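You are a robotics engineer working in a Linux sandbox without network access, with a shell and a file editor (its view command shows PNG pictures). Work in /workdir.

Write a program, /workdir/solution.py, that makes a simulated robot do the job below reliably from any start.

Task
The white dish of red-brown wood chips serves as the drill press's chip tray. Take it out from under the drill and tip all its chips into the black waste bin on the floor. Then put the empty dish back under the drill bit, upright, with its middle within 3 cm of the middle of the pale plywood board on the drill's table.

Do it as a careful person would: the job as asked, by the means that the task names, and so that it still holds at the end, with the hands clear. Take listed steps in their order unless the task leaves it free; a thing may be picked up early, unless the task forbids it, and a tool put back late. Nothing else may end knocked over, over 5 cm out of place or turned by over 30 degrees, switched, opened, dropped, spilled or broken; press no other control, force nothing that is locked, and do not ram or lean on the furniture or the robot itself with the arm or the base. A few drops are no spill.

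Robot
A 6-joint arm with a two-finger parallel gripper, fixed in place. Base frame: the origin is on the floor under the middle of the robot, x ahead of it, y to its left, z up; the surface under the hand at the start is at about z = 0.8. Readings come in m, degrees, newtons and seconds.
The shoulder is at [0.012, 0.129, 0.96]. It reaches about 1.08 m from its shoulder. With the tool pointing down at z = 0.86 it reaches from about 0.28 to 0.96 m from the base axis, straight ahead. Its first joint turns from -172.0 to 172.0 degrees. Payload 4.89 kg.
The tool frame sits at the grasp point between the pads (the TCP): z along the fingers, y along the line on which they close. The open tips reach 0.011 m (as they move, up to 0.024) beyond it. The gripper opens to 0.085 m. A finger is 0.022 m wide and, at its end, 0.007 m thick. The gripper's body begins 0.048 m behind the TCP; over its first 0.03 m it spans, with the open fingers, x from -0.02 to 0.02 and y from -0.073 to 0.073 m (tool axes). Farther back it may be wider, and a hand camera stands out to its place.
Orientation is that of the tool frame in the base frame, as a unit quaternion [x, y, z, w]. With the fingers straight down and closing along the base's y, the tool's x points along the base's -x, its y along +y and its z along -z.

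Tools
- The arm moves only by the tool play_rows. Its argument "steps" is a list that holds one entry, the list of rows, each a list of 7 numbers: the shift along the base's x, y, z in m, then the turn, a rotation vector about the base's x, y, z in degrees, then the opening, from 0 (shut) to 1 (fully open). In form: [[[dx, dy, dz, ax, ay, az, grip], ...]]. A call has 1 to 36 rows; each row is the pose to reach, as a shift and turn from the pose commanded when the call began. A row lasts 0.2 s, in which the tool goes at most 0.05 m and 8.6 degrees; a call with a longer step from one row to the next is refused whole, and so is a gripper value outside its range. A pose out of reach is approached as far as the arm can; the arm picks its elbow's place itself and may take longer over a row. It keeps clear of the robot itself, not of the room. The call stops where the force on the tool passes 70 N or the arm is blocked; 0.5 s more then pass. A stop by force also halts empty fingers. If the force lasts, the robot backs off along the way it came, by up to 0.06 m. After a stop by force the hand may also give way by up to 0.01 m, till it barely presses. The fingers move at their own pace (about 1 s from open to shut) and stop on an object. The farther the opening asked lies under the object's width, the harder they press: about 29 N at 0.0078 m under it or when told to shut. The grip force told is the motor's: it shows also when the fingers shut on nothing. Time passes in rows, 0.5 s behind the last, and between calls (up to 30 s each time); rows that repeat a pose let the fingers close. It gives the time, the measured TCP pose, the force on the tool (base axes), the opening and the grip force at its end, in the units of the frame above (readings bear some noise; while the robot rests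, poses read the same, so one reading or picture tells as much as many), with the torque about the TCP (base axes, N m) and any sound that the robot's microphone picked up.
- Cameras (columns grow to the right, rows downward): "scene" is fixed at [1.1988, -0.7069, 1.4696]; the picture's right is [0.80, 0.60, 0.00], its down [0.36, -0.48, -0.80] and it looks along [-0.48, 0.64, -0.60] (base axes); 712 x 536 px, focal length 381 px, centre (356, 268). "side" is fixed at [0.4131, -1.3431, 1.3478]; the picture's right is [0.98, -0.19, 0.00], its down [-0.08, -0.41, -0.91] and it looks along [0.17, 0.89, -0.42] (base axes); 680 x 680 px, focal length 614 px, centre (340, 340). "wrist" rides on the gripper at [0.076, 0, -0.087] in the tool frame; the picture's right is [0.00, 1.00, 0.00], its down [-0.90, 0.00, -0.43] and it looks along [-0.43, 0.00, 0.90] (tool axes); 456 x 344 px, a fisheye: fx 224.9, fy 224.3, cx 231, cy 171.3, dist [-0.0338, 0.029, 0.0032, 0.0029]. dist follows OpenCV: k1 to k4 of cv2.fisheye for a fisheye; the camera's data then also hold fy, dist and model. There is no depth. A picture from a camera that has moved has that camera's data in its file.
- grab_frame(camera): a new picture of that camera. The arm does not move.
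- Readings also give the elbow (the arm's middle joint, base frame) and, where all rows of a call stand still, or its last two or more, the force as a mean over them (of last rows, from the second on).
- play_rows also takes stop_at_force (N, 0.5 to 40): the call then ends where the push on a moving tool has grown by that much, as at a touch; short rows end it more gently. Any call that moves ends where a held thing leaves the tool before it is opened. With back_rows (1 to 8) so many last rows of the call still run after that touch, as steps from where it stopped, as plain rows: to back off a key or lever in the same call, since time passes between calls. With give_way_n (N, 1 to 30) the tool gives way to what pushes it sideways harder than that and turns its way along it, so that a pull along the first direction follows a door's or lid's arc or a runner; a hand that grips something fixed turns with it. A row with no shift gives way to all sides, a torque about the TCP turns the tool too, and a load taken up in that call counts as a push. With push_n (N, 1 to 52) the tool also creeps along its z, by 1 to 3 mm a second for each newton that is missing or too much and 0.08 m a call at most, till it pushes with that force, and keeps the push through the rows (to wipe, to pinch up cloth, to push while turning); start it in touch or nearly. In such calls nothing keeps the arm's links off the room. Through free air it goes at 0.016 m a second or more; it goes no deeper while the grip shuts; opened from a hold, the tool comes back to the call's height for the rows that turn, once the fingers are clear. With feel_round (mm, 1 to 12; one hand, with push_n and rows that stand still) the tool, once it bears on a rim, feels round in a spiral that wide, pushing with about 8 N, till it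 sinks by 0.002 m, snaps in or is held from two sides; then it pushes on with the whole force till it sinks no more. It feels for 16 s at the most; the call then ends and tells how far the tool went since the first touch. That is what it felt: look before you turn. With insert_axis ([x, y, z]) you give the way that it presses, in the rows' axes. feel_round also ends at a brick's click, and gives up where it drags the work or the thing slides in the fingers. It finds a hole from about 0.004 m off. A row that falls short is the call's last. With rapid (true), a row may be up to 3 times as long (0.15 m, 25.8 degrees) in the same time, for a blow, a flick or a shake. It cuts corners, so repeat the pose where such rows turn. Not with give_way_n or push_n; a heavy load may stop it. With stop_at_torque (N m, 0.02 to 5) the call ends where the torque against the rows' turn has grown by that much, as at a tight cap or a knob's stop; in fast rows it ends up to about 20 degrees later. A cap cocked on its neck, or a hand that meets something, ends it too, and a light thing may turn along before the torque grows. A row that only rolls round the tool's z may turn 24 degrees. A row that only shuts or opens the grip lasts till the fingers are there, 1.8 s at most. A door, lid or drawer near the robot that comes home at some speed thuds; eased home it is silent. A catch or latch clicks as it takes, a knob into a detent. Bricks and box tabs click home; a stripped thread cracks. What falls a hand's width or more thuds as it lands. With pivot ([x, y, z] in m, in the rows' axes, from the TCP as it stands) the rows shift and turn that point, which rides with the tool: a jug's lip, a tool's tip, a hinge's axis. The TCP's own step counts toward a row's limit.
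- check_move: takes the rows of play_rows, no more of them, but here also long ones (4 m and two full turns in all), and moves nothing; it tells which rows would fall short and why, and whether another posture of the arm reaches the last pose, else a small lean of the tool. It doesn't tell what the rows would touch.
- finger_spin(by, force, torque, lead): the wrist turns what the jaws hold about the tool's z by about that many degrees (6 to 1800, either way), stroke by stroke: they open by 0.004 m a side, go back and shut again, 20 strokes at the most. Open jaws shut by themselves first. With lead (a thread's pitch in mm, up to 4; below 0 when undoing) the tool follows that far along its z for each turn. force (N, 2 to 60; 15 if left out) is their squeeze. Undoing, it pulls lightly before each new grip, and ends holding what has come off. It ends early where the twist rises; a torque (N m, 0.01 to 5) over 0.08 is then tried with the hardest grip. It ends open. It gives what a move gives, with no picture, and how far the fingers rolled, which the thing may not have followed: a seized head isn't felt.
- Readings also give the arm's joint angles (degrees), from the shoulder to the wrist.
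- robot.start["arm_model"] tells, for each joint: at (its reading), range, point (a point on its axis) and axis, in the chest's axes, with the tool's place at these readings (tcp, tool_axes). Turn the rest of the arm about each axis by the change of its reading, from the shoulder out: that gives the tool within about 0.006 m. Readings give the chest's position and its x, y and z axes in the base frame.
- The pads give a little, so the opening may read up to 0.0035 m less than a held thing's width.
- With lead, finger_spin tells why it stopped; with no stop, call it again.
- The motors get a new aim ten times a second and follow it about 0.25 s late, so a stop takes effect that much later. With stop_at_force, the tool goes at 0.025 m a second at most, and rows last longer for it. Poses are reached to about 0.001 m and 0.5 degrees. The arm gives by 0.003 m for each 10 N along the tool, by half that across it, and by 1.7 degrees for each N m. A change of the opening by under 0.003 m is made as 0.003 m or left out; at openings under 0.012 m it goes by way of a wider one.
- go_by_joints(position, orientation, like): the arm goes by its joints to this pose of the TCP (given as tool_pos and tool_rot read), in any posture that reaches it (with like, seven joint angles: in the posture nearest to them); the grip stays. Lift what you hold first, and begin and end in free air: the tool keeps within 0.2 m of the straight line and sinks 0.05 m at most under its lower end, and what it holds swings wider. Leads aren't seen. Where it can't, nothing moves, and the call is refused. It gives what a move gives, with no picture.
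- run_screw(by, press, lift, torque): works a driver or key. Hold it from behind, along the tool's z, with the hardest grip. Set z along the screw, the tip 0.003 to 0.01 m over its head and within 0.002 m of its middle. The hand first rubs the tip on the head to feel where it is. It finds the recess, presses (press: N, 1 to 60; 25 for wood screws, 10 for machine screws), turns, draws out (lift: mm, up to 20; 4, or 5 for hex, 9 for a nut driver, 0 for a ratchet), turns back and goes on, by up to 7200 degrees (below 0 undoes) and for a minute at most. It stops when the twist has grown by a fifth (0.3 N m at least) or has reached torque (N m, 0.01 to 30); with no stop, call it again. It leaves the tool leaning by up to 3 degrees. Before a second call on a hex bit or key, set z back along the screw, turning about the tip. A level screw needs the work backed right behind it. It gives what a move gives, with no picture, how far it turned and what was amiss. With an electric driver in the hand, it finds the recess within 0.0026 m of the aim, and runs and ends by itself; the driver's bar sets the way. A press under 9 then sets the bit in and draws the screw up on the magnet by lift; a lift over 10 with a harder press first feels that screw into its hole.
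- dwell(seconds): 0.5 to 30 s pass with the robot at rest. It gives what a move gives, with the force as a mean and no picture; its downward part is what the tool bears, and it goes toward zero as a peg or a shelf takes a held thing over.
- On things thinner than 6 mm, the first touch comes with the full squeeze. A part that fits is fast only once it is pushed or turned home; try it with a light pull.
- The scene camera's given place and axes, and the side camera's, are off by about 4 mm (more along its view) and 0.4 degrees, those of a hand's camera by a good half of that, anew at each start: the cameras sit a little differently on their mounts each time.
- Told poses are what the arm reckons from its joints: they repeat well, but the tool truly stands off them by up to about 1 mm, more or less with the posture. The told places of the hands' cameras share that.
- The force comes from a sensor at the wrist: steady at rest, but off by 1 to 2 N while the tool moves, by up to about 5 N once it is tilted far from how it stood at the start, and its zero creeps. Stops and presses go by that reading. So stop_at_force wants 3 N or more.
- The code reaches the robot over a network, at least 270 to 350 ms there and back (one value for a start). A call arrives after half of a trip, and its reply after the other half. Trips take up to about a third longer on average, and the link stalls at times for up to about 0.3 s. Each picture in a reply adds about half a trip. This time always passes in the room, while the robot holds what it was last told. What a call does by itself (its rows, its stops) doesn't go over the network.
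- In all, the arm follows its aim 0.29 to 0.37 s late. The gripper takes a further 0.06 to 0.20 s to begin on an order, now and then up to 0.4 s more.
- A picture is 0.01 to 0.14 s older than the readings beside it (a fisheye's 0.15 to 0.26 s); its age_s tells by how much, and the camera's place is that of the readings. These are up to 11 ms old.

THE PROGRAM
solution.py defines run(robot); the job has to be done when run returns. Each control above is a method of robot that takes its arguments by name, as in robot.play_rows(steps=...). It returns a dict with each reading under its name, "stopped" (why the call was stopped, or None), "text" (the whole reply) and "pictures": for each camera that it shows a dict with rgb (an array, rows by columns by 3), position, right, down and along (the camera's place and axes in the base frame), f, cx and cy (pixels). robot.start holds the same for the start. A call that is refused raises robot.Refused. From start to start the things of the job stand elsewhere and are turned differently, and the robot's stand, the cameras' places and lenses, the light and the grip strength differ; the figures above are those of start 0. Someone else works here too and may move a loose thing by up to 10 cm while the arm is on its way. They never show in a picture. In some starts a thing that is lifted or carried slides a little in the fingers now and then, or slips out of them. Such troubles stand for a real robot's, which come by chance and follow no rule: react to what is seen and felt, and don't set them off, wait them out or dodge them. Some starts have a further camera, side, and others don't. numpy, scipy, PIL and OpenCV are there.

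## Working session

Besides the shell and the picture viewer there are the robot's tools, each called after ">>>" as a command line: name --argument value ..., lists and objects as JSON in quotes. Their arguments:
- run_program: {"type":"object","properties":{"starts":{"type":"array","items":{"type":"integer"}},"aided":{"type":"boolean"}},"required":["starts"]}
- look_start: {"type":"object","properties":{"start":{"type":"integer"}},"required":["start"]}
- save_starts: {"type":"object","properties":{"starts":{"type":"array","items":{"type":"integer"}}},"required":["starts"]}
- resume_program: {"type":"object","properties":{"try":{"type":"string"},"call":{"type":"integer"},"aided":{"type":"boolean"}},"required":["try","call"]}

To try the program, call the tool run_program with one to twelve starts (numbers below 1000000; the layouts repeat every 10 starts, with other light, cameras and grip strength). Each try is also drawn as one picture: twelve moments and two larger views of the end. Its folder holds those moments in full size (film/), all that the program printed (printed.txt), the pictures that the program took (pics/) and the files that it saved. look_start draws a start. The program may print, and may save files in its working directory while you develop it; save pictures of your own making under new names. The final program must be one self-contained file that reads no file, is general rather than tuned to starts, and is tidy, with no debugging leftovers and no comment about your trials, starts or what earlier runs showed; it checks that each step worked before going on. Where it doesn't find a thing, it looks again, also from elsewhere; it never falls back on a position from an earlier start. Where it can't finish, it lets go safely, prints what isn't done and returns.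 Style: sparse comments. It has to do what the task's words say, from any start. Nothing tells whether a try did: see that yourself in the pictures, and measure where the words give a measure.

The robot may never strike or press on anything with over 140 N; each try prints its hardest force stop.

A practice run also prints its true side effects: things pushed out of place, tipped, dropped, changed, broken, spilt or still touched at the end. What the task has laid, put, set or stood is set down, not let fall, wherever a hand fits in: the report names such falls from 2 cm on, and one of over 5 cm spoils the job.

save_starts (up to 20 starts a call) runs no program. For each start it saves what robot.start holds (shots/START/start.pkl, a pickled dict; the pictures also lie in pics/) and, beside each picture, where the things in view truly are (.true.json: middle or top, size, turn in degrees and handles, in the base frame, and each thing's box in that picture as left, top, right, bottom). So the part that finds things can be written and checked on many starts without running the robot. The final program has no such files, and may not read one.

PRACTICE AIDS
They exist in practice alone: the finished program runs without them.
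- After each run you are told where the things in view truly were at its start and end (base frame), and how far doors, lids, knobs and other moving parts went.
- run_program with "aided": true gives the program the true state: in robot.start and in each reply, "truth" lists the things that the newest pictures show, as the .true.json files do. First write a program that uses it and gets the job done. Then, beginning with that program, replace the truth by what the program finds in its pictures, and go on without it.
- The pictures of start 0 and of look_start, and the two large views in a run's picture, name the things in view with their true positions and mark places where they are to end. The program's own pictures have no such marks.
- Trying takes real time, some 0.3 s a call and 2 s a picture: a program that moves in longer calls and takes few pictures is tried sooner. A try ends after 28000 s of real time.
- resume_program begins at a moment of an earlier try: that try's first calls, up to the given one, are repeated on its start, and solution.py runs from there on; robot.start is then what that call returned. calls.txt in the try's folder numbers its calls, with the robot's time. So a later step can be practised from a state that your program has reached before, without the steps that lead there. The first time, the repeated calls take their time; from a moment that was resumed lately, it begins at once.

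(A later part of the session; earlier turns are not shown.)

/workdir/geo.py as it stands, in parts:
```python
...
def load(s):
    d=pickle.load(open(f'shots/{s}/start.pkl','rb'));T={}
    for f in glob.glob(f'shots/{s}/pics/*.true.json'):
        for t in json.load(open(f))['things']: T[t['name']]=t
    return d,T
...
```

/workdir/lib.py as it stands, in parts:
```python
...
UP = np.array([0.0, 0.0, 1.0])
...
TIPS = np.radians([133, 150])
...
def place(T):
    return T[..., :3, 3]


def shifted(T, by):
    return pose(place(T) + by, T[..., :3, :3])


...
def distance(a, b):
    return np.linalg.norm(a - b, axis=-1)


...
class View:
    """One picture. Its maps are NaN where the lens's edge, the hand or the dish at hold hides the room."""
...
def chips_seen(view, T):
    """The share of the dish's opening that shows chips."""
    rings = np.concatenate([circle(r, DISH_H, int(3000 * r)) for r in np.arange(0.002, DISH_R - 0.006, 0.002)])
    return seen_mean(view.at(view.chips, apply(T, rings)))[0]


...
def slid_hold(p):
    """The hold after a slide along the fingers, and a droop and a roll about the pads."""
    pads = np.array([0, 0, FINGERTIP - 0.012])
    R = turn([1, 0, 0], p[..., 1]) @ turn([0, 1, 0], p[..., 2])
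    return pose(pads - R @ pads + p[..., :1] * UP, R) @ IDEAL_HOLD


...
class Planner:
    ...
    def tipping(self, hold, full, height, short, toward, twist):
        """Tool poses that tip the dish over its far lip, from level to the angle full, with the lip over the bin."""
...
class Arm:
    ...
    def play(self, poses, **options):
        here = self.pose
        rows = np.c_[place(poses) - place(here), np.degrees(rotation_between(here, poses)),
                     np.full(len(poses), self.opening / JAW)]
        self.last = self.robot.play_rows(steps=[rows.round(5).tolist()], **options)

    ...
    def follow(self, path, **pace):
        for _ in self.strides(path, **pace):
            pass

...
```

```bash
cd /workdir && cat src/b_vision.py
```

```text
# ---------------------------------------------------------------- seeing

# The fingers and knuckles as the hand camera sees them when nearly shut: one half, in the tool frame.
HAND_OUTLINE = np.array([[0.012, 0, 0.028], [0.012, 0.021, 0.028], [0.016, 0.03, -0.012], [0.02, 0.045, -0.02],
                         [0.022, 0.075, -0.055], [0.05, 0.075, -0.085], [0.05, 0, -0.09]])


class View:
    """One picture. Its maps are NaN where the lens's edge, the hand or the dish at hold hides the room."""

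    def __init__(self, camera, tool=None, hold=None):
        self.camera = camera
        self.position = np.asarray(camera["position"], float)
        self.axes = np.array([camera["right"], camera["down"], camera["along"]], float)
        self.tool = tool
        rgb = cv2.GaussianBlur(np.asarray(camera["rgb"], np.float32), (0, 0), 0.7)
        hidden = np.zeros(rgb.shape[:2], np.uint8)
        if camera.get("model") == "fisheye":
            cv2.circle(hidden, (int(camera["cx"]), int(camera["cy"])), int(1.03 * camera["f"]), 1, -1)
            hidden = 1 - hidden
        if tool is not None:
            corners = np.r_[HAND_OUTLINE, HAND_OUTLINE[::-1] * [1, -1, 1]]
            outline = np.linspace(corners, np.roll(corners, -1, 0), 6, axis=1).reshape(-1, 3)
            cv2.fillPoly(hidden, [self.pixels(apply(tool, outline)).astype(np.int32)], 1)
        if hold is not None:
            dish = self.pixels(apply(tool @ hold, np.r_[circle(DISH_R + 0.004, DISH_H), circle(DISH_R - 0.01)]))
            cv2.fillConvexPoly(hidden, cv2.convexHull(dish.astype(np.int32)), 1)
        rgb[hidden > 0] = np.nan
        self.pale = np.log(rgb.min(2) + 12)
        self.bright = np.log(rgb.mean(2) + 12)
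        self.warmth = np.log((rgb[..., 0] + 4) / (rgb[..., 2] + 4))
        self.chips = np.clip((np.log((rgb[..., 0] + 4) / (rgb[..., 1] + 4)) - 0.42) / 0.14, 0, 1)
        self.layers = np.dstack([self.pale, self.warmth, self.chips])

    def pixels(self, points):
        c = self.camera
        x, y, z = np.moveaxis((points - self.position) @ self.axes.T, -1, 0)
        if c.get("model") == "fisheye":
            off = np.hypot(x, y) + 1e-9
            t = np.arctan2(off, z)
            scale = t * np.polyval(np.r_[c["dist"][::-1], 1], t * t) / off
        else:
            scale = 1 / np.maximum(z, 1e-3)
        return np.stack([c["cx"] + c["f"] * scale * x, c["cy"] + c.get("fy", c["f"]) * scale * y], -1)

    @staticmethod
    def read(image, pixels):
        grid = np.clip(pixels, -9, 9999).astype(np.float32).reshape(-1, pixels.shape[-2], 2)
        values = cv2.remap(image, grid, None, cv2.INTER_LINEAR, borderValue=[np.nan] * 4)
        return values.reshape(pixels.shape[:-1] + image.shape[2:])

    def at(self, image, points):
        return self.read(image, self.pixels(points))

    def normals(self, outline):
        """The pixels of closed outlines (anticlockwise from above), and their outward directions."""
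        pixels = self.pixels(outline)
        along = np.roll(pixels, -1, -2) - np.roll(pixels, 1, -2)
        return pixels, along[..., ::-1] * [-1, 1] / (np.linalg.norm(along, axis=-1, keepdims=True) + 1e-6)

    def across(self, image, outline, gap):
        """The map read so many pixels inside of the outlines and outside of them."""
        pixels, outward = self.normals(outline)
        return self.read(image, pixels - gap * outward), self.read(image, pixels + gap * outward)


def vote(contrast, scale):
    """Mean agreement along the last axis, from -1 to 1; hidden points count as 0."""
    return np.nan_to_num(contrast / (np.abs(contrast) + scale)).mean(-1)


def seen_mean(values):
    seen = np.isfinite(values)
    return np.where(seen, values, 0).sum(-1) / np.maximum(seen.sum(-1), 1), seen.mean(-1)


def lattice(*axes):
    return np.stack(np.meshgrid(*axes, indexing="ij"), -1).reshape(-1, len(axes))


def scored(score, candidates):
    return np.concatenate([score(part) for part in np.array_split(candidates, len(candidates) // 4000 + 1)])


def climb(score, guess, steps, reach=2, rounds=3):
    """Best parameters on a lattice about the guess, made finer each round."""
    best, steps = np.asarray(guess, float), np.asarray(steps, float)
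    for _ in range(rounds):
        candidates = best + lattice(*[np.arange(-n, n + 1) * step if step else [0.0]
                                      for n, step in zip(np.broadcast_to(reach, steps.shape), steps)])
        scores = scored(score, candidates)
        best, steps, reach = candidates[scores.argmax()], steps / 2, 2
    return best, scores.max()


def fit_mount(view, tool, opening):
    """How far the hand camera sits off its told place, in the tool frame, from the pale sides of the two pads."""
    near, far, heel, tip = opening / 2 + 0.001, opening / 2 + 0.0065, -0.029, 0.005
    sides = [([near, heel + 0.002], [near, tip - 0.002], [1, 0], 12),
             ([far, heel + 0.002], [far, tip - 0.012], [-1, 0], 8),
             ([near + 0.0015, heel], [far - 0.0015, heel], [0, 1.3], 6)]
    edge = np.concatenate([np.linspace([0.011, *a], [0.011, *b], n) for a, b, _, n in sides])
    inward = 0.0006 * np.concatenate([[[0, *way]] * n for _, _, way, n in sides])
    inside, outside = (np.r_[points, points * [1, -1, 1]] for points in (edge + inward, edge - inward))

    def score(p):
        pad, beside = (view.at(view.bright, apply(tool, points - p[:, None])) for points in (inside, outside))
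        return vote(pad - beside, 0.5)

    offset, agreement = climb(score, np.zeros(3), [0.001] * 3, 9, 4)
    return offset if agreement > 0.25 else np.zeros(3)


def circle(radius, z=0.0, count=48):
    return radius * heading(np.arange(count) * 2 * np.pi / count) + z * UP


def rectangle(grow, per_side):
    corners = np.array([[1, 1, 0], [-1, 1, 0], [-1, -1, 0], [1, -1, 0]]) * [BOARD_L / 2 + grow, BOARD_W / 2 + grow, 0]
    share = (np.arange(per_side)[:, None] + 0.5) / per_side
    return (corners[:, None] + share * (np.roll(corners, -1, 0) - corners)[:, None]).reshape(-1, 3)


def board_pose(p):
    return pose(p[..., :3], turn(UP, p[..., 3]))


def board_patch(view, p, per_side=4):
    """How well a pale, plain rectangle with a dark border on all sides fits."""
    T = board_pose(p)
    inner, outer = apply(T, rectangle(-0.016, per_side)), apply(T, rectangle(0.016, per_side))
    contrast = view.at(view.pale, inner) - view.at(view.pale, outer) - 0.25 - np.abs(view.at(view.warmth, inner))
    sides = vote(contrast.reshape(-1, 4, per_side), 0.3)
    return (sides.mean(1) + sides.min(1)) / 2


def spot_board(view, origin):
    """The likeliest board in a picture, anywhere in reach: (score, [x, y, z, yaw])."""
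    cells = lattice(np.arange(-1.1, 1.2, 0.018), np.arange(-1.1, 1.1, 0.018), np.arange(0.88, 1.1, 0.035))
    distance = np.linalg.norm(cells[:, :2] - origin[:2], axis=1)
    cells = cells[(distance > 0.5) & (distance < 1.1) & (cells[:, 2] < view.position[2] - 0.15)]
    if not len(cells):
        return -1.0, None
    facing = azimuth(cells - origin)
    probes = cells[:, None] + np.array([-0.09, 0, 0.09])[:, None] * heading(facing - np.pi / 2)[:, None]
    plain = scored(lambda P: (view.at(view.pale, P) > np.nanpercentile(view.pale, 60)).sum(1), probes) >= 2
    if not plain.any():
        return -1.0, None
    candidates = np.concatenate([np.c_[cells[plain], facing[plain] + np.radians(off - 90)]
                                 for off in range(-40, 41, 10)])
    scores = scored(lambda p: board_patch(view, p), candidates)
    fits = [climb(lambda p: board_patch(view, p, 8), candidates[i], [0.008, 0.008, 0.012, 0.06], rounds=2)
            for i in np.argsort(-scores)[:4]]
    best, score = max(fits, key=lambda fit: fit[1])
    return score, best


def board_edges(view, p, reach):
    """Where the picture darkens most across the board's outline: (pixels, normals); NaN where it doesn't."""
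    pixels, outward = view.normals(apply(board_pose(p), rectangle(0, 24)))
    offsets = np.arange(-reach - 1, reach + 1.1, 0.25)
    profile = np.exp(view.read(view.pale, pixels[:, None] + offsets[:, None] * outward[:, None]))
    drop = profile[:, :-8] - profile[:, 8:]
    best = np.nan_to_num(drop).argmax(1)
    sharp = drop.max(1) > 0.12 * profile[:, 0]
    edges = np.where(sharp[:, None], pixels + offsets[4:-4][best, None] * outward, np.nan)
    return edges, outward, np.isfinite(drop).all(1)


def fit_board(views, guess, level=False):
    """The board's outline fitted to all the views: ([x, y, z, yaw], share of its visible edge that agrees)."""
    free = np.array([1, 1, 0 if level else 1, 5])
    best, _ = climb(lambda p: sum(board_patch(view, p, 8) for view in views), guess, 0.01 * free, 3, 2)
    for reach in (14, 8, 4, 3):
        found = [board_edges(view, best, reach) for view in views]

        def misses(step):
            outline = apply(board_pose(best + step * free), rectangle(0, 24))
            return np.concatenate([((view.pixels(outline) - edges) * outward).sum(1)
                                   for view, (edges, outward, _) in zip(views, found)])

        step = least_squares(lambda step: np.nan_to_num(misses(step)), np.zeros(4), loss="cauchy", f_scale=reach / 5).x
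        agrees = np.abs(misses(step)) < 2
        best = best + step * free
    visible = np.concatenate([seen for _, _, seen in found])
    return best, agrees[visible].mean() if visible.mean() > 0.35 else 0.0


def bin_patch(view, p):
    """How well a black opening with a lighter floor about it fits."""
    centres = np.c_[p, np.zeros(len(p))][:, None]
    inner = view.at(view.bright, centres + circle(BIN_R - 0.025, BIN_H, 24))
    outer = view.at(view.bright, centres + circle(BIN_R + 0.03, BIN_H, 24))
    return vote(outer - inner - 0.15, 0.4)


def bin_edges(view, p):
    rims = np.c_[p, np.zeros(len(p))][:, None] + circle(BIN_R, BIN_H)
    inner, outer = view.across(view.bright, rims, 2.5)
    return vote(outer - inner, 0.5) + 0.5 * bin_patch(view, p)


def spot_bin(views, near, radius):
    """The likeliest bin within radius of near: (score in the best of the views, place on the floor)."""
    cells = near[:2] + lattice(np.arange(-radius, radius, 0.015), np.arange(-radius, radius, 0.015))
    best = cells[scored(lambda p: sum(bin_patch(view, p) for view in views), cells).argmax()]
    best, _ = climb(lambda p: sum(bin_edges(view, p) for view in views), best, [0.005, 0.005], 5)
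    return max(bin_patch(view, best[None])[0] for view in views), np.r_[best, 0.0]


def rim_score(view, T, gap):
    """How well dish poses fit: the rim is a ring free of chips, with an edge on either side of it."""
    outer_edge = apply(T, circle(DISH_R, DISH_H - 0.001, 64))
    inner_edge = apply(T, circle(DISH_R - DISH_LIP, DISH_H, 64))
    near = ((outer_edge - outer_edge.mean(-2, keepdims=True)) * (view.position - outer_edge)).sum(-1) > 0
    rim, beyond = view.across(view.layers, outer_edge, gap)
    within, lip = view.across(view.layers, inner_edge, gap)
    step = uniform_filter1d(np.nan_to_num(rim - beyond), 3, axis=-2, mode="wrap")
    outline = np.maximum(step[..., 0], -0.6 * step[..., 0]) + np.maximum(-step[..., 1], 0)
    stray = np.maximum(rim[..., 2], beyond[..., 2])
    stray = np.nan_to_num(np.where(near, stray, np.maximum(stray, within[..., 2])))
    inside = (lip - within)[..., 0] * np.where(near, 1, 1 - stray)
    return vote(outline * (1 - stray), 0.15) + 0.6 * vote(inside, 0.15) - stray.mean(-1)


def fit_rim(view, poses, candidates, steps, cost=lambda p: 0):
    """The best of the candidate parameters of poses, refined: (score, parameters)."""
    scores = scored(lambda p: rim_score(view, poses(p), 1.7) - cost(p), candidates)
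    fits = [climb(lambda p: rim_score(view, poses(p), 1.3) - cost(p), candidates[i], steps)
            for i in np.argsort(-scores)[:10]]
    best, score = max(fits, key=lambda fit: fit[1])
    return score, best


def chips_seen(view, T):
    """The share of the dish's opening that shows chips."""
    rings = np.concatenate([circle(r, DISH_H, int(3000 * r)) for r in np.arange(0.002, DISH_R - 0.006, 0.002)])
    return seen_mean(view.at(view.chips, apply(T, rings)))[0]


def strays_seen(view, T):
    """At how many points of the dish's floor, 2 mm apart, a single chip shows."""
    floor = np.concatenate([circle(r, 0.005, int(3000 * r)) for r in np.arange(0.002, 0.04, 0.002)])
    warmth = view.at(view.warmth, apply(T, floor))
    return np.count_nonzero(warmth > seen_mean(warmth)[0] + 0.3)


def spot_chips(view, near, radius):
    """The foot of the likeliest dish with chips about near: (score, place)."""
    cells = near + lattice(np.arange(-radius, radius, 0.005), np.arange(-radius, radius, 0.005), [0.0])
    disc, ring = np.r_[circle(0.01, 0.02, 6), circle(0.024, 0.02, 14)], circle(DISH_R - 0.002, DISH_H, 24)

    def score(p):
        chips, seen = seen_mean(view.at(view.chips, p[:, None] + disc))
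        white, _ = seen_mean(np.clip(1.3 - 2 * view.at(view.warmth, p[:, None] + ring), 0, 1))
        return chips * white * np.minimum(2 * seen, 1)

    scores = scored(score, cells)
    return scores.max(), cells[scores.argmax()]


def fit_standing(view, near, radius, cost=lambda p: 0):
    """The dish standing upright within radius of near, at that height: (score, place)."""
    span = np.arange(-radius, radius, 0.002)
    return fit_rim(view, pose, near + lattice(span, span, [0.0]), [0.001, 0.001, 0], cost)


def fit_empty(view, near, radius):
    """As fit_standing, for a dish that is white within."""
    dark = np.clip((np.nanpercentile(view.pale, 95) - view.pale - 0.85) / 0.3, 0, 1) * (1 - view.chips)
    opening = np.r_[circle(0.02, DISH_H, 8), circle(0.04, DISH_H, 24)]
    return fit_standing(view, near, radius, lambda p: 2 * seen_mean(view.at(dark, p[:, None] + opening))[0])


def slid_hold(p):
    """The hold after a slide along the fingers, and a droop and a roll about the pads."""
    pads = np.array([0, 0, FINGERTIP - 0.012])
    R = turn([1, 0, 0], p[..., 1]) @ turn([0, 1, 0], p[..., 2])
    return pose(pads - R @ pads + p[..., :1] * UP, R) @ IDEAL_HOLD


def fit_slip(view, last_slide):
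    """How the dish has moved in the fingers: (score, [slide, droop, roll])."""
    angles = np.radians(np.arange(-6, 7, 2))
    return fit_rim(view, lambda p: view.tool @ slid_hold(p), lattice(np.arange(-0.002, 0.03, 0.0015), angles, angles),
                   [0.0007, 0.015, 0.015], lambda p: np.abs(p - [last_slide, 0, 0]) @ [2.0, 0.7, 0.5])


def is_bare(view, spot):
    """Whether the bench shows nothing but wood about the spot."""
    warmth = view.at(view.warmth, spot + np.concatenate([circle(r, count=24) for r in (0.02, 0.04, 0.06, 0.075)]))
    warmth = warmth[np.isfinite(warmth)]
    return len(warmth) > 60 and np.median(warmth) > 0.2 and np.ptp(warmth) < 0.5
```

```bash
cd /workdir && cat src/c_plan.py; cat dev/log.py; cat slides.py; cat crops.py
```

```text
# ---------------------------------------------------------------- planning

class Planner:
    def __init__(self, start):
        model = start["arm_model"]
        points = np.array(model["point"]) + start["chest position"]
        tcp = np.array(model["tcp"]) + start["chest position"]
        left = heading(np.radians(model["at"][0] + 90))
        self.origin = points[0]
        self.side = (points - self.origin) @ left
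        flat = points - np.outer(self.side, left)
        self.upper, self.fore = np.linalg.norm(flat[3] - flat[1]), np.linalg.norm(flat[4] - flat[3])
        link = -np.array(model["axis"][5])
        self.neck = (tcp - points[5]) @ link
        self.hand = np.linalg.norm(tcp - points[5] - self.neck * link)
        self.limits = np.radians(np.delete(model["range"], 2, axis=0))
        self.board = self.bin = None

    def posture(self, path):
        """Joint angles, the places of elbow and wrist joints, and the reach to spare, for each pose."""
        x, z = path[:, :3, 0], path[:, :3, 2]
        wrist = place(path) - self.hand * z
        w = wrist - self.origin
        q1 = azimuth(w) - np.arcsin(np.clip(self.side[5] / np.hypot(w[:, 0], w[:, 1]), -1, 1))
        out, left = heading(q1), heading(q1 + np.pi / 2)
        q5 = np.arccos(np.clip((z * left).sum(1), -1, 1))
        neck = np.unwrap(np.pi / 2 + np.arctan2(-(z * out).sum(1), -z[:, 2]))
        link = np.sin(neck)[:, None] * out + np.cos(neck)[:, None] * UP
        knuckle = wrist - self.neck * link
        ahead, above = ((knuckle - self.origin) * out).sum(1), knuckle[:, 2] - self.origin[2]
        span = np.hypot(ahead, above)
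        q3 = np.arccos(np.clip((span**2 - self.upper**2 - self.fore**2) / (2 * self.upper * self.fore), -1, 1))
        q2 = np.arctan2(ahead, above) - np.arctan2(self.fore * np.sin(q3), self.upper + self.fore * np.cos(q3))
        q4 = q2 + q3 - neck + np.pi / 2
        q6 = np.unwrap(np.arctan2(-(x * np.cross(z, link)).sum(1), -(x * link).sum(1)))
        elbow = self.origin + self.upper * (np.sin(q2)[:, None] * out + np.cos(q2)[:, None] * UP) + self.side[3] * left
        joints = np.stack([elbow, knuckle + (self.side[4] - self.side[5]) * left, knuckle, wrist], 1)
        return np.c_[q1, q2, q3, q4, q5, q6], joints, self.upper + self.fore - span

    def room(self, path, hold=None):
        """For each pose, the clearance of arm, hand and held dish; -1 where the arm can't take the pose."""
        q, joints, spare = self.posture(path)
        hand, hand_r = apply(path, HAND_BALLS[:, :3]), HAND_BALLS[:, 3]
        if hold is not None:
            ring = 0.03 * heading(np.arange(6) * np.pi / 3) + DISH_H / 2 * UP
            hand, hand_r = np.concatenate([hand, apply(path @ hold, ring)], 1), np.r_[hand_r, [0.023] * 6]
        forearm = joints[:, :1] + np.linspace(0, 1, 7)[:, None] * (joints[:, 1:2] - joints[:, :1])
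        balls, radii = np.concatenate([hand, forearm, joints[:, 2:]], 1), np.r_[hand_r, [LINK_R] * 9]
        gap = np.ones(balls.shape[:2])
        if self.board is not None:
            local = apply(np.linalg.inv(self.board), balls)[..., None, :]
            outside = np.maximum(np.maximum(FIXTURES[:, 0::2] - local, local - FIXTURES[:, 1::2]), 0)
            gap = np.linalg.norm(outside, axis=-1).min(-1)
        if self.bin is not None:
            beside = np.maximum(np.linalg.norm(balls[..., :2] - self.bin[:2], axis=-1) - BIN_R, 0)
            gap = np.minimum(gap, np.hypot(beside, np.maximum(balls[..., 2] - BIN_H, 0)))
        to_forearm = np.linalg.norm(hand[:, :, None] - forearm[:, None], axis=-1).min(2) - hand_r - LINK_R
        able = ((q > self.limits[:, 0] + 0.06) & (q < self.limits[:, 1] - 0.06)).all(1)
        able &= (np.sin(q[:, 4]) > 0.27) & (spare > 0.012) & (to_forearm.min(1) > 0.01)
        elbow = joints[:, :1] + np.linspace(0, self.side[1], 5)[:, None] * heading(q[:, :1] + np.pi / 2)
        to_mast = 3 * (distance(elbow[..., :2], MAST).min(1) - MAST_TO_ELBOW)
        return np.where(able, np.minimum((gap - radii).min(1), to_mast), -1.0)

    def polar(self, T):
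        v = place(T) - self.origin
        return np.array([np.hypot(v[0], v[1]), azimuth(v), v[2]])

    def routes(self, A, B):
        """Ways from A to B that arc round the arm's base, with and without a via point, turning either way."""
        a, b = self.polar(A), self.polar(B)
        least = wrap(azimuth(B[:3, 0]) - azimuth(A[:3, 0]))
        vias = [(a + b) / 2]
        for share, inward, rise in itertools.product((0.02, 0.25, 0.5, 0.75, 0.98), (0, 0.1, 0.2), (0, 0.07)):
            via = a + share * (b - a)
            vias.append([via[0] - inward, via[1], max(a[2], b[2]) + rise])
        for via in vias:
            r, angle, z = np.r_[np.linspace(a, via, 13), np.linspace(via, b, 13)[1:]].T
            points = self.origin + r[:, None] * heading(angle) + z[:, None] * UP
            run = np.r_[0, np.cumsum(np.linalg.norm(np.diff(points, axis=0), axis=1) + 1e-5)]
            share = run / run[-1]
            for yaw in (least, least - np.copysign(2 * np.pi, least)):
                tilt = blend(A, pose(place(A), turn(UP, -yaw) @ B[:3, :3]), share)[:, :3, :3]
                yield run[-1] + 0.03 * abs(yaw), pose(points, turn(UP, share * yaw) @ tilt)

    def route(self, A, B, hold=None, then=None, margins=(0.04, 0.025, 0.012)):
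        """The shortest way from A to B with the widest margin, after which the poses in then can be run; or None."""
        at_start, at_end = self.room(A[None], hold)[0], self.room(B[None], hold)[0]
        if at_end < -0.015:
            return None
        ways = [way for _, way in sorted(self.routes(A, B), key=lambda option: option[0])]
        for margin, way in itertools.product(margins, ways):
            needed = np.minimum(max(at_start, -0.03) + 0.15 * distance(place(way), place(A)),
                                at_end + 0.15 * distance(place(way), place(B))) - 0.005
            room = self.room(way if then is None else np.r_[way, then], hold)
            if (room[:len(way)] > needed.clip(max=margin))[1:].all() and (room[len(way):] > 0).all():
                return way
        return None

    def grip(self, dish, facing):
        """The pinch on the standing dish, turned off the given facing as far as the room calls for."""
        def merit(offset):
            T = pinch(dish, facing + offset)
            return min(self.room(np.stack([T, backed(T, STANDOFF)])).min(), 0.015) - 0.006 * abs(offset)

        return pinch(dish, facing + max(np.radians(np.arange(-60, 61, 10)), key=merit))

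    def tipping(self, hold, full, height, short, toward, twist):
        """Tool poses that tip the dish over its far lip, from level to the angle full, with the lip over the bin."""
        angles = np.linspace(0, full, 20)
        outward = azimuth(self.bin - self.origin)
        yaws = outward + toward + twist * (1 - angles / full)
        R = turn(UP, yaws) @ turn([0, 1, 0], angles)
        still_calm = np.clip(1 - angles / np.radians(40), 0, 1)
        lips = self.bin + (BIN_H + height) * UP - 0.015 * heading(yaws)
        lips -= (short + 0.03 * still_calm)[:, None] * heading(outward)
        return pose(lips - R @ [DISH_R, 0, DISH_H], R) @ np.linalg.inv(hold)

    def pours(self, start, hold, full):
        """(Way to the bin, tipping poses), the lowest and best centred first."""
        options = itertools.product(np.arange(0.18, 0.55, 0.04), (0, 0.025, 0.05, 0.075),
                                    np.radians(np.arange(140, 300, 10)), np.radians([0, 40, -40, 80, -80]))
        for option in sorted(options, key=lambda o: o[0] + 2 * o[1] + 40 * o[1]**2 + 0.02 * abs(o[3])):
            tip = self.tipping(hold, full, *option)
            if self.room(tip[[0, 10, -1]], hold).min() > 0.04 and self.room(tip, hold).min() > 0.04:
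                way = self.route(start, tip[0], hold, then=tip)
                if way is not None:
                    yield way, tip


import pickle as _pk, time as _time, functools as _ft
np.set_printoptions(linewidth=220, suppress=True, precision=4)
_REC = []
_S = {}
def _truth(name):
    return _S.get(name)
class _Robot:
    def __init__(self, robot):
        self._r = robot; self.start = robot.start; self.Refused = robot.Refused; self.n = 0; self._note(robot.start); self.t = 0
    def _note(self, r):
        for t in r.get("truth", []) or []:
            _S[t["name"]] = t
        _S["fresh"] = [t["name"] for t in r.get("truth", []) or []]
    def __getattr__(self, name):
        def call(**kw):
            r = getattr(self._r, name)(**kw); self.n += 1; self._note(r); self.t = r.get("time_s", self.t)
            if name == "grab_frame":
                _REC.append(dict(n=self.n, camera=kw["camera"], tag=_S.get("tag"), tool=_S["job"].arm.pose, truth={k: _S[k] for k in _S["fresh"]}, emptied=_S["job"].emptied, hold=_S["job"].hold))
            elif name == "play_rows":
                odd = [l[:150] for l in r["text"].split("\n") if any(w in l for w in ("reach", "heard", "sound"))]
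                if r["stopped"] or odd:
                    print("   [%d]" % self.n, (r["stopped"] or "")[:90], r["contact_force"], r["width"], odd)
            return r
        return call
def _dish():
    d = _truth("oil dish")
    if d is None: return ""
    T = _S["job"].arm.pose
    return "true rel %s tilt %s foot %s%s" % (((np.array(d["centre"]) - T[:3, 3]) @ T[:3, :3] * 1000).round(1), d["tilt"], d["foot_top_z"][0], "" if "oil dish" in _S["fresh"] else " (stale)")
def _wrap_method(name):
    f = getattr(Job, name)
    def g(self, *a, **k):
        print("%s [%d] t=%.0f" % (name, self.robot.n, self.robot.t), np.round(place(self.arm.pose), 3)); old = _S.get("tag"); _S["tag"] = name
        try:
            return f(self, *a, **k)
        except Exception as e:
            if not getattr(e, "told", 0): print("   !!", name, type(e).__name__, e); e.told = 1
            raise
        finally:
            _S["tag"] = old
    setattr(Job, name, g)
for _n in "find_board find_bin find_dish take close_on lift_out set_down rest recover go_to_bin empty put_back inspect give_up".split():
    _wrap_method(_n)
def _wrap_fn(name, text):
    f = globals()[name]
    def g(*a, **k):
        r = f(*a, **k); print("   [%d] %s" % (_S["robot"].n, name), text(r, a)); return r
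    globals()[name] = g
def _err(p, name, key):
    t = _truth(name)
    return "" if t is None or p is None else "err %s" % ((p[:3] - np.array(t[key])) * 1000).round(1)[:3 if key == "top" else 2]
_wrap_fn("spot_board", lambda r, a: "%.2f %s %s" % (r[0], r[1], _err(r[1], "plywood backer board", "top")))
_wrap_fn("fit_board", lambda r, a: "%.2f %s %s" % (r[1], r[0], _err(r[0], "plywood backer board", "top")))
_wrap_fn("spot_bin", lambda r, a: "%.2f %s %s" % (r[0], r[1], _err(r[1], "waste bin", "centre")))
_wrap_fn("spot_chips", lambda r, a: "%.2f %s %s" % (r[0], r[1], _err(r[1], "oil dish", "centre")))
_wrap_fn("fit_standing", lambda r, a: "%.2f %s %s" % (r[0], r[1], _err(r[1], "oil dish", "centre")))
_wrap_fn("fit_slip", lambda r, a: "%.2f slide %.1f %s est rel %s w %s %s at %s" % (r[0], r[1][0] * 1000, np.degrees(r[1][1:]).round(1), (apply(slid_hold(r[1]), np.array([[0, 0, DISH_H / 2]]))[0] * 1000).round(1), _S["job"].arm.last["width"], _dish(), place(_S["job"].arm.pose).round(2)))
_wrap_fn("chips_seen", lambda r, a: "%.4f" % r)
_wrap_fn("strays_seen", lambda r, a: r)
_wrap_fn("fit_mount", lambda r, a: r * 1000)
_wrap_fn("is_bare", lambda r, a: r)
_tipping, _pours = Planner.tipping, Planner.pours
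def _t(self, hold, full, *o):
    _S["option"] = o; return _tipping(self, hold, full, *o)
def _p(self, *a):
    for way, tip in _pours(self, *a):
        o = _S["option"]; print("   pour", np.round(o[:2], 3), np.degrees(o[2:]).round(), "way %.2f" % step_lengths(way).sum()); yield way, tip
Planner.tipping, Planner.pours = _t, _p
_init = Job.__init__
def _i(self, robot):
    _init(self, robot); _S["job"] = self
Job.__init__ = _i
_run = run
def run(robot):
    _S.clear(); _REC.clear()
    r = _S['robot'] = _Robot(robot)
    import sys; out = sys.stdout; sys.stdout = open('log.txt', 'w')
    try:
        _run(r)
    finally:
        print("END t=%.0f calls %d" % (r.t, r.n), "returned", _S["job"].returned)
        sys.stdout.close(); sys.stdout = out
        print("".join(l for l in open("log.txt") if l.startswith(("END", "Not", "The")) or "strays" in l))
        _pk.dump(_REC, open("rec.pkl", "wb"))
import re,sys
for run in sys.argv[1:]:
    print('==',run);line=''
    for l in open(f'runs/{run}/log.txt'):
        m=re.match(r'(\w+) \[(\d+)\] t=(\d+)',l)
        if m and m[1] in('lift_out',): 
            print(line);line=f'[{m[2]}] t{m[3]}:'
        elif m and m[1] in('go_to_bin','put_back','rest','set_down','recover','inspect'): line+=f' {m[1]}@{m[3]}'
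        m=re.search(r'fit_slip (\S+) slide (\S+).*true rel \[\s*(\S+)\s+(\S+)\s+(\S+?)\s*\]',l)
        if m: line+=f' {float(m[5]):.0f}'
        if '70 N' in l: line+=' <70N>'
        if '!!' in l: line+=' !'+l.split()[2]
        if 'strays' in l: line+=' strays='+l.split()[-1]
    print(line)
from tv import *
import sys
ims=[]
for arg in sys.argv[1:]:
    run,ns=arg.split(':');R={r['n']:r for r in pickle.load(open(f'runs/{run}/rec.pkl','rb'))}
    fs=dict(zip(R,[f for f in sorted(glob.glob(f'runs/{run}/pics/*.png')) if '/000_' not in f]))
    for n in map(int,ns.split(',')):
        im=cv2.resize(cv2.imread(fs[n])[110:290,90:290],None,fx=1.9,fy=1.9,interpolation=cv2.INTER_CUBIC);cv2.putText(im,run[-7:]+' '+str(n),(5,20),0,.7,(0,0,255),2);ims.append(im)
tile(ims,4)
```

```bash
cd /workdir && ls runs | tail -20 && cat tv.py && grep -n "strays\|chips_seen" runs/010*6*/log.txt
```

```text
004_start4
004_start5
005_start4
006_start0
006_start1
007_start0
008_start0
008_start1
009_start11
009_start2
009_start3
009_start6
009_start7
009_start9
010_start3
010_start6
010_start7
010_start9
011_start7
012_start7
from lib import *
import json,glob,pickle,re
from geo import load
np.set_printoptions(linewidth=200,suppress=True,precision=4)
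def cam(f):
    c=json.load(open(f[:-4]+'.json'));c['rgb']=cv2.imread(f)[...,::-1].copy();return c
def campose(c): 
    U,_,V=np.linalg.svd(np.array([c['right'],c['down'],c['along']]).T)
    return pose(c['position'],U@V)
def mount(s):
    d,T=load(s)
    return np.linalg.inv(campose(d['pictures']['wrist']))@pose(d['tool_pos'],Rotation.from_quat(d['tool_rot']).as_matrix())
def wview(f,M):
    c=cam(f);return View(c,campose(c)@M)
def draw(v,outlines,z=2,mask=True):
    im=np.ascontiguousarray(v.camera['rgb'][...,::-1]).copy()
    if mask: im[np.isnan(v.pale)]=im[np.isnan(v.pale)]//2+np.array([60,0,60],np.uint8)
    im=cv2.resize(im,None,fx=z,fy=z,interpolation=cv2.INTER_CUBIC)
    for o,col in outlines:
        for p in v.pixels(o): cv2.circle(im,tuple(int(x) for x in np.clip((p+.5)*z-.5,-999,9999).round()),1,col,-1)
    return im
def tile(ims,cols,out='pics/z.png',W=1900):
    while len(ims)%cols: ims.append(ims[0]*0)
    im=np.vstack([np.hstack(ims[i:i+cols]) for i in range(0,len(ims),cols)])
    if im.shape[1]>W: im=cv2.resize(im,None,fx=W/im.shape[1],fy=W/im.shape[1],interpolation=cv2.INTER_AREA)
    cv2.imwrite(out,im)
def truth(s):
    d,T=load(s%10);b=T['plywood backer board']
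    return np.r_[b['top'],np.radians(b['yaw'])],np.array(T['waste bin']['centre'])*[1,1,0],np.r_[T['oil dish']['centre'][:2],b['top'][2]]
def runviews(run):
    rec=pickle.load(open(f'runs/{run}/rec.pkl','rb'));fs=[f for f in sorted(glob.glob(f'runs/{run}/pics/*.png')) if '/000_' not in f]
    assert len(rec)==len(fs),(len(rec),len(fs))
    for r,f in zip(rec,fs):
        r['file']=f;r['view']=View(cam(f),r['tool'] if r['camera']=='wrist' else None)
    return rec
33:   [34] chips_seen 0.0000
45:   [49] strays_seen 22
65:   [76] chips_seen 0.0218
71:   [85] chips_seen 0.0093
83:   [100] strays_seen 0
```

```bash
cd /workdir && python3 crops.py 010_start6:34,49,76,85,100 010_start3:34 2>&1 | tail -3; grep -n "strays\|chips_seen" runs/010*3*/log.txt runs/010*7/log.txt runs/010*9/log.txt
```

```text
    im=cv2.resize(cv2.imread(fs[n])[110:290,90:290],None,fx=1.9,fy=1.9,interpolation=cv2.INTER_CUBIC);cv2.putText(im,run[-7:]+' '+str(n),(5,20),0,.7,(0,0,255),2);ims.append(im)
                             ~~^^^
KeyError: 34
runs/010_start3/log.txt:36:   [40] chips_seen 0.0000
runs/010_start3/log.txt:51:   [61] strays_seen 32
runs/010_start3/log.txt:72:   [90] chips_seen 0.0013
runs/010_start3/log.txt:84:   [105] chips_seen 0.0000
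runs/010_start3/log.txt:95:   [118] strays_seen 0
runs/010_start7/log.txt:75:   [80] chips_seen 0.0000
runs/010_start7/log.txt:88:   [97] strays_seen 8
runs/010_start7/log.txt:164:   [187] chips_seen 0.0213
runs/010_start7/log.txt:187:   [213] chips_seen 0.0107
runs/010_start7/log.txt:210:   [239] chips_seen 0.0000
runs/010_start7/log.txt:266:   [313] strays_seen 0
runs/010_start9/log.txt:79:   [97] chips_seen 0.0000
runs/010_start9/log.txt:111:   [143] strays_seen 12
runs/010_start9/log.txt:133:   [176] chips_seen 0.0000
runs/010_start9/log.txt:149:   [199] strays_seen 0
```

```bash
cd /workdir && python3 crops.py 010_start6:34,49,76,85,100 010_start7:187,213,239,313 010_start3:90,105,118 2>&1 | tail -3
```

```text
(no output)
```

View /workdir/pics/z.png

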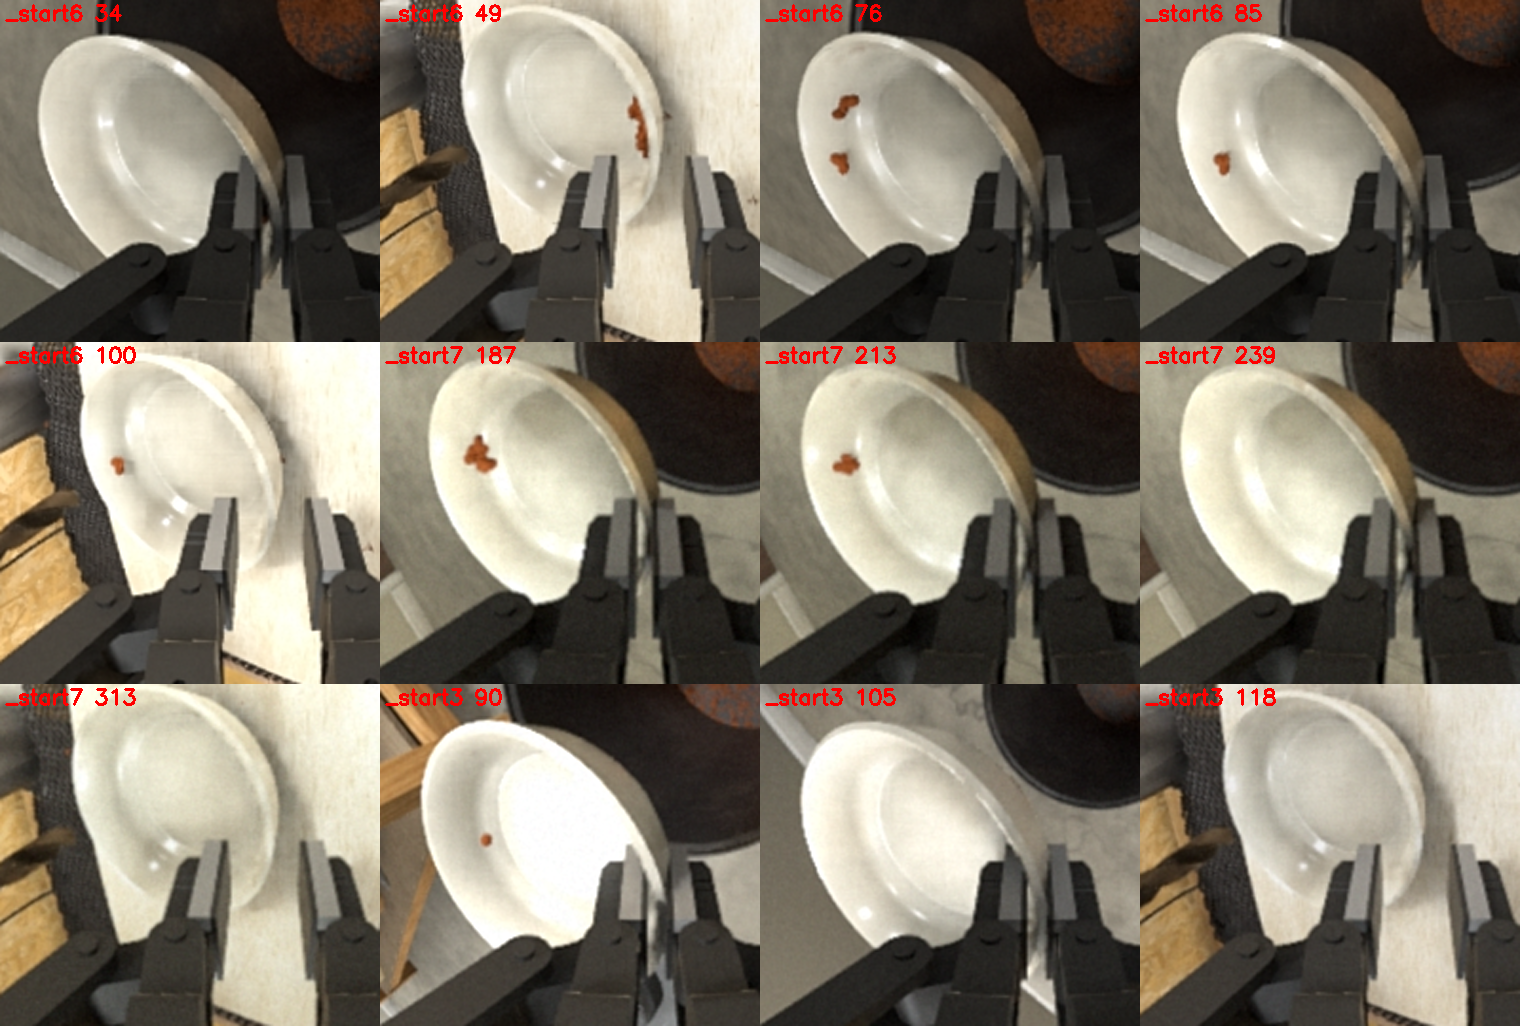

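```bash
cd /workdir && diff lib.py solution.py; sed -n 55,75p runs/010_start6/log.txt; sed -n 66,86p runs/010_start6/calls.txt | cut -c1-150; cat geo.py | head -20
```

```text
981a982,1008
> 
> 
> def run(robot):
>     import types
>     r = types.SimpleNamespace(start=robot.start)
>     arm = Arm.__new__(Arm); arm.robot, arm.last, arm.opening = robot, robot.start, 0
>     def rel():
>         g = robot.grab_frame(camera="wrist"); T = arm.pose
>         d = [t for t in g["truth"] if t["name"] == "oil dish"][0]
>         return "%.0f/%.1f" % (((np.array(d["centre"]) - T[:3, 3]) @ T[:3, :3] * 1000)[2], arm.last["width"] * 1000)
>     back = heading(np.radians(45))
>     out = [rel(), arm.last["grasp_force"]]
>     S = arm.pose
>     try:
>         arm.follow([shifted(S, 0.01 * UP)], speed=0.03)
>         arm.follow([shifted(S, 0.01 * UP - 0.1 * back), shifted(S, 0.05 * UP - 0.2 * back)], speed=0.06)
>         out.append(rel()); S = arm.pose
>         out.append("still")
>         for _ in range(8):
>             arm.last = robot.dwell(seconds=15); out.append(rel())
>         out.append("moving")
>         for k in range(12):
>             arm.follow([shifted(S, 0.3 * heading(np.radians(-45))), S, shifted(S, 0.3 * heading(np.radians(-45))), S], seconds=3)
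>             out.append(rel())
>     except Exception as e:
>         out.append(repr(e))
>     print(*out)
   pour [0.18 0.  ] [250.   0.] way 0.97
   [63] fit_slip 0.41 slide 2.2 [2.6 0.9] est rel [  0.3 -37.2  33.2] w 0.0059 true rel [  1.1 -36.5  30.8] tilt 0 foot 1.031 at [0.59 0.24 1.06]
   [65] fit_slip 0.40 slide 0.7 [1.5 0. ] est rel [  0.  -36.8  32.5] w 0.0059 true rel [  0.9 -35.6  30.8] tilt 1 foot 0.984 at [0.6  0.07 1.02]
   [67] fit_slip 0.41 slide 0.6 [1.6 0.2] est rel [  0.1 -36.9  32.3] w 0.0059 true rel [  0.4 -35.9  30.6] tilt 1 foot 0.82 at [ 0.64 -0.02  0.85]
   [67] spot_bin 0.68 [ 0.6076 -0.3213  0.    ] err [-2.4  1.7]
   [69] fit_slip 0.44 slide 1.7 [ 1.8 -0.1] est rel [ -0.  -36.9  33.3] w 0.0059 true rel [  1.5 -35.7  31.3] tilt 1 foot 0.657 at [ 0.66 -0.12  0.69]
   [69] spot_bin 0.46 [ 0.6076 -0.3225  0.    ] err [-2.4  0.5]
   [71] fit_slip 0.44 slide 2.9 [2.2 0. ] est rel [  0.  -37.1  34.1] w 0.0059 true rel [  0.9 -35.8  30.5] tilt 1 foot 0.497 at [ 0.67 -0.23  0.53]
   [71] spot_bin 0.38 [ 0.6088 -0.32    0.    ] err [-1.2  3. ]
   [76] fit_slip 0.44 slide 2.7 [2. 0.] est rel [  0.  -37.   34.1] w 0.0059 true rel [  1.8 -36.3  31.2] tilt 2 foot 0.496 at [ 0.67 -0.23  0.53]
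   [76] chips_seen 0.0218
go_to_bin [76] t=172 [ 0.666 -0.233  0.53 ]
   pour [0.26 0.  ] [250.   0.] way 0.08
   [78] fit_slip 0.43 slide 2.6 [2.1 0. ] est rel [  0.  -37.1  33.9] w 0.0059 true rel [  1.  -36.2  31.3] tilt 2 foot 0.577 at [ 0.67 -0.23  0.61]
   [78] spot_bin 0.48 [ 0.6088 -0.3213  0.    ] err [-1.2  1.7]
   [85] fit_slip 0.44 slide 2.1 [1.6 0. ] est rel [  0.  -36.9  33.8] w 0.0059 true rel [  1.4 -35.7  31.5] tilt 2 foot 0.577 at [ 0.67 -0.23  0.61]
   [85] chips_seen 0.0093
put_back [85] t=202 [ 0.67  -0.233  0.611]
   [87] fit_slip 0.42 slide 0.9 [1.6 0.3] est rel [  0.1 -36.9  32.6] w 0.0059 true rel [  0.7 -36.6  31.1] tilt 2 foot 0.713 at [ 0.66 -0.08  0.75]
   [89] fit_slip 0.35 slide 0.8 [1.6 0.9] est rel [  0.3 -36.9  32.4] w 0.0059 true rel [  1.1 -36.7  31. ] tilt 1 foot 0.857 at [0.62 0.07 0.89]
   [91] fit_slip 0.38 slide 2.4 [2.2 2.7] est rel [  1.  -37.1  33.7] w 0.0059 true rel [  1.2 -36.3  31. ] tilt 2 foot 1.002 at [0.54 0.19 1.04]
66 142.5 s play_rows
67 142.8 s grab_frame
68 146.5 s play_rows
69 146.9 s grab_frame
70 150.5 s play_rows
71 150.8 s grab_frame
72 155.6 s play_rows
73 162.3 s play_rows
74 165.8 s play_rows
75 172.2 s play_rows
76 172.5 s grab_frame
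77 175.0 s play_rows
78 175.4 s grab_frame
79 180.4 s play_rows
80 185.0 s play_rows
81 189.6 s play_rows
82 193.2 s play_rows
83 197.6 s play_rows
84 201.9 s play_rows
85 202.2 s grab_frame
86 206.1 s play_rows
import numpy as np,cv2,pickle,json,glob
def project(c,P):
    P=np.atleast_2d(P)-np.array(c['position'])
    x=P@np.array(c['right']);y=P@np.array(c['down']);z=P@np.array(c['along'])
    if c.get('model')=='fisheye':
        r=np.hypot(x,y)+1e-12;t=np.arctan2(r,z);k=c['dist']
        td=t*(1+k[0]*t**2+k[1]*t**4+k[2]*t**6+k[3]*t**8)
        return np.c_[c['cx']+c['f']*td*x/r,c['cy']+c['fy']*td*y/r]
    return np.c_[c['cx']+c['f']*x/z,c['cy']+c['f']*y/z]
def load(s):
    d=pickle.load(open(f'shots/{s}/start.pkl','rb'));T={}
    for f in glob.glob(f'shots/{s}/pics/*.true.json'):
        for t in json.load(open(f))['things']: T[t['name']]=t
    return d,T
def rays(c,uv):
    uv=np.atleast_2d(uv).astype(float)
    x=(uv[:,0]-c['cx'])/c['f'];y=(uv[:,1]-c['cy'])/c.get('fy',c['f'])
    if c.get('model')=='fisheye':
        td=np.hypot(x,y)+1e-12;t=td.copy();k=c['dist']
        for _ in range(10): t=td/(1+k[0]*t**2+k[1]*t**4+k[2]*t**6+k[3]*t**8)
```

```bash
cd /workdir && mkdir -p exp && cat > exp/shake.py <<'EOF'


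def run(robot):
    arm = Arm.__new__(Arm); arm.robot, arm.last, arm.opening, arm.mount = robot, robot.start, 0, np.zeros(3)
    def rel(tag):
        g = robot.grab_frame(camera="wrist"); T = arm.pose
        d = [t for t in g["truth"] if t["name"] == "oil dish"][0]
        v = View(g["pictures"]["wrist"], T)
        print(tag, "z %.0f w %.1f chips %.4f" % (((np.array(d["centre"]) - T[:3, 3]) @ T[:3, :3] * 1000)[2], arm.last["width"] * 1000, chips_seen(v, T @ slid_hold(np.array([0.002, 0.03, 0])))), arm.last["stopped"], arm.last["time_s"])
    S = arm.pose
    rel("start")
    arm.last = robot.dwell(seconds=5); rel("dwell")
    arm.play(np.array([shifted(S, 0.012 * (k % 2) * UP) for k in range(1, 9)])); rel("12/1")
    arm.play(np.array([shifted(S, 0.03 * (k % 2) * UP) for k in range(1, 9)])); rel("30/1")
    arm.play(np.array([shifted(S, 0.045 * (k % 2) * UP) for k in range(1, 9)])); rel("45/1")
    arm.play(np.array([shifted(S, 0.045 * (k // 2 % 2) * UP) for k in range(2, 14)])); rel("45/2")
    arm.play(np.array([shifted(S, 0.08 * (k // 2 % 2) * UP) for k in range(2, 14)]), rapid=True); rel("80/2")
    arm.play(np.array([shifted(S, 0.08 * (k % 2) * UP) for k in range(1, 9)]), rapid=True); rel("80/1")
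EOF
cat lib.py exp/shake.py > solution.py
```

```text
(no output)
```

>>> resume_program --try "010_start6" --call 73 --aided true

```text
start 6: the program ran to its end; ended at 189 s after 15 calls; force stops 0; side effects: oil dish tipped; oil dish is still touched; picture: runs/013_start6/film.png
truly, at the start (base frame, m): oil dish middle [0.702, 0.475, 0.999], turned -84.0 degrees; waste bin middle [0.61, -0.323, 0.175], turned -5.0 degrees; plywood backer board top [0.655, 0.514, 0.982], turned -45.0 degrees
truly, at the end (base frame, m): oil dish middle [0.599, -0.325, 0.579], turned 136.0 degrees; waste bin middle [0.61, -0.323, 0.175], turned -5.0 degrees; plywood backer board top [0.654, 0.513, 0.982], turned -45.0 degrees
truly, parts that move: drill press switch turns from -25 (shut) to 25 (open) degrees: -25 at the start, -25 to -25 on the way, -25 at the end; quill lock lever turns from 0 (shut) to 70 (open) degrees: 70 at the start, 70 to 70 on the way, 70 at the end; drill quill slides from 0 (shut) to 60 (open) mm: 0 at the start, 0 to 0 on the way, 0 at the end; drill chuck turns from 0 (shut) to 360 (open) degrees: 0 at the start, 0 to 0 on the way, 0 at the end; feed handle turns from 0 (shut) to 170 (open) degrees: 0 at the start, 0 to 0 on the way, 0 at the end; drill press table slides from 0 (shut) to 40 (open) mm: 0 at the start, 0 to 0 on the way, 0 at the end; support roller turns from 0 (shut) to 360 (open) degrees: -0 at the start, -0 to -0 on the way, -0 at the end; table crank turns from 0 (shut) to 1800 (open) degrees: 0 at the start, 0 to 0 on the way, 0 at the end
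start z 32 w 5.9 chips 0.0292 None 162.3
dwell z 31 w 5.9 chips 0.0297 None 168.6
12/1 z 30 w 5.9 chips 0.0288 None 171.7
30/1 z 31 w 5.9 chips 0.0283 None 174.8
45/1 z 30 w 5.9 chips 0.0277 None 177.9
45/2 z 31 w 5.9 chips 0.0274 None 181.8
80/2 z 31 w 5.9 chips 0.0283 None 185.6
80/1 z 31 w 5.9 chips 0.0135 None 188.7
```

```bash
cd /workdir && cat > exp/head.py <<'EOF'


def setup(robot):
    arm = Arm.__new__(Arm); arm.robot, arm.last, arm.opening, arm.mount = robot, robot.start, 0, np.zeros(3)
    def rel(tag):
        g = robot.grab_frame(camera="wrist"); T = arm.pose
        d = [t for t in g["truth"] if t["name"] == "oil dish"][0]
        v = View(g["pictures"]["wrist"], T)
        print(tag, "z %.0f w %.1f chips %.4f" % (((np.array(d["centre"]) - T[:3, 3]) @ T[:3, :3] * 1000)[2], arm.last["width"] * 1000, chips_seen(v, T @ slid_hold(np.array([0.002, 0.03, 0])))), d["tilt"], arm.last["stopped"], arm.last["time_s"])
    return arm, rel
EOF
cat > exp/tip.py <<'EOF'


def run(robot):
    import pickle
    arm, rel = setup(robot)
    plan = Planner(pickle.load(open("/workdir/shots/6/start.pkl", "rb"))) if 0 else Planner.__new__(Planner)
    plan.origin = np.array([0.012, 0.129, 0.96]) * 0 + ORIGIN; plan.bin = np.array([0.6088, -0.32, 0])
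    hold = slid_hold(np.array([0.0025, 0.035, 0]))
    tip = plan.tipping(hold, TIPS[0], 0.18, 0, np.radians(250), 0)
    print(distance(place(tip[0]), place(arm.pose)))
    rel("start")
    for k in range(3):
        arm.follow(tip, speed=0.2, spin=40, seconds=7); rel("tipped")
        arm.follow(tip[::-1], speed=0.2, spin=40, seconds=7); rel("level")
EOF
python3 - <<'EOF'
import pickle
from lib import *
p=Planner(pickle.load(open('shots/6/start.pkl','rb')));print(p.origin)
open('exp/origin.py','w').write("\nORIGIN = np.array(%s)\n"%p.origin.tolist())
EOF
cat lib.py exp/origin.py exp/head.py exp/tip.py > solution.py
```

```text
[0.0601 0.     0.9599]
```

>>> resume_program --try "010_start6" --call 71 --aided true

```text
start 6: the program ran to its end; ended at 186 s after 13 calls; force stops 0; side effects: oil dish is still touched; picture: runs/014_start6/film.png
truly, at the start (base frame, m): oil dish middle [0.702, 0.475, 0.999], turned -84.0 degrees; waste bin middle [0.61, -0.323, 0.175], turned -5.0 degrees; plywood backer board top [0.655, 0.514, 0.982], turned -45.0 degrees
truly, at the end (base frame, m): oil dish middle [0.633, -0.261, 0.516], turned 124.0 degrees; waste bin middle [0.61, -0.323, 0.175], turned -5.0 degrees; plywood backer board top [0.654, 0.513, 0.982], turned -45.0 degrees
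truly, parts that move: drill press switch turns from -25 (shut) to 25 (open) degrees: -25 at the start, -25 to -25 on the way, -25 at the end; quill lock lever turns from 0 (shut) to 70 (open) degrees: 70 at the start, 70 to 70 on the way, 70 at the end; drill quill slides from 0 (shut) to 60 (open) mm: 0 at the start, 0 to 0 on the way, 0 at the end; drill chuck turns from 0 (shut) to 360 (open) degrees: 0 at the start, 0 to 0 on the way, 0 at the end; feed handle turns from 0 (shut) to 170 (open) degrees: 0 at the start, 0 to 0 on the way, 0 at the end; drill press table slides from 0 (shut) to 40 (open) mm: 0 at the start, 0 to 0 on the way, 0 at the end; support roller turns from 0 (shut) to 360 (open) degrees: -0 at the start, -0 to -0 on the way, -0 at the end; table crank turns from 0 (shut) to 1800 (open) degrees: 0 at the start, 0 to 0 on the way, 0 at the end
0.0029727059308587234
start z 30 w 5.9 chips 0.0000 1 None 150.8
tipped z 31 w 5.9 chips 0.0000 134 None 156.8
level z 32 w 5.9 chips 0.0000 2 None 162.5
tipped z 31 w 5.9 chips 0.0000 134 None 168.2
level z 31 w 5.6 chips 0.0000 2 None 173.9
tipped z 31 w 5.6 chips 0.0000 134 None 179.8
level z 32 w 5.6 chips 0.0000 3 None 185.6
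```

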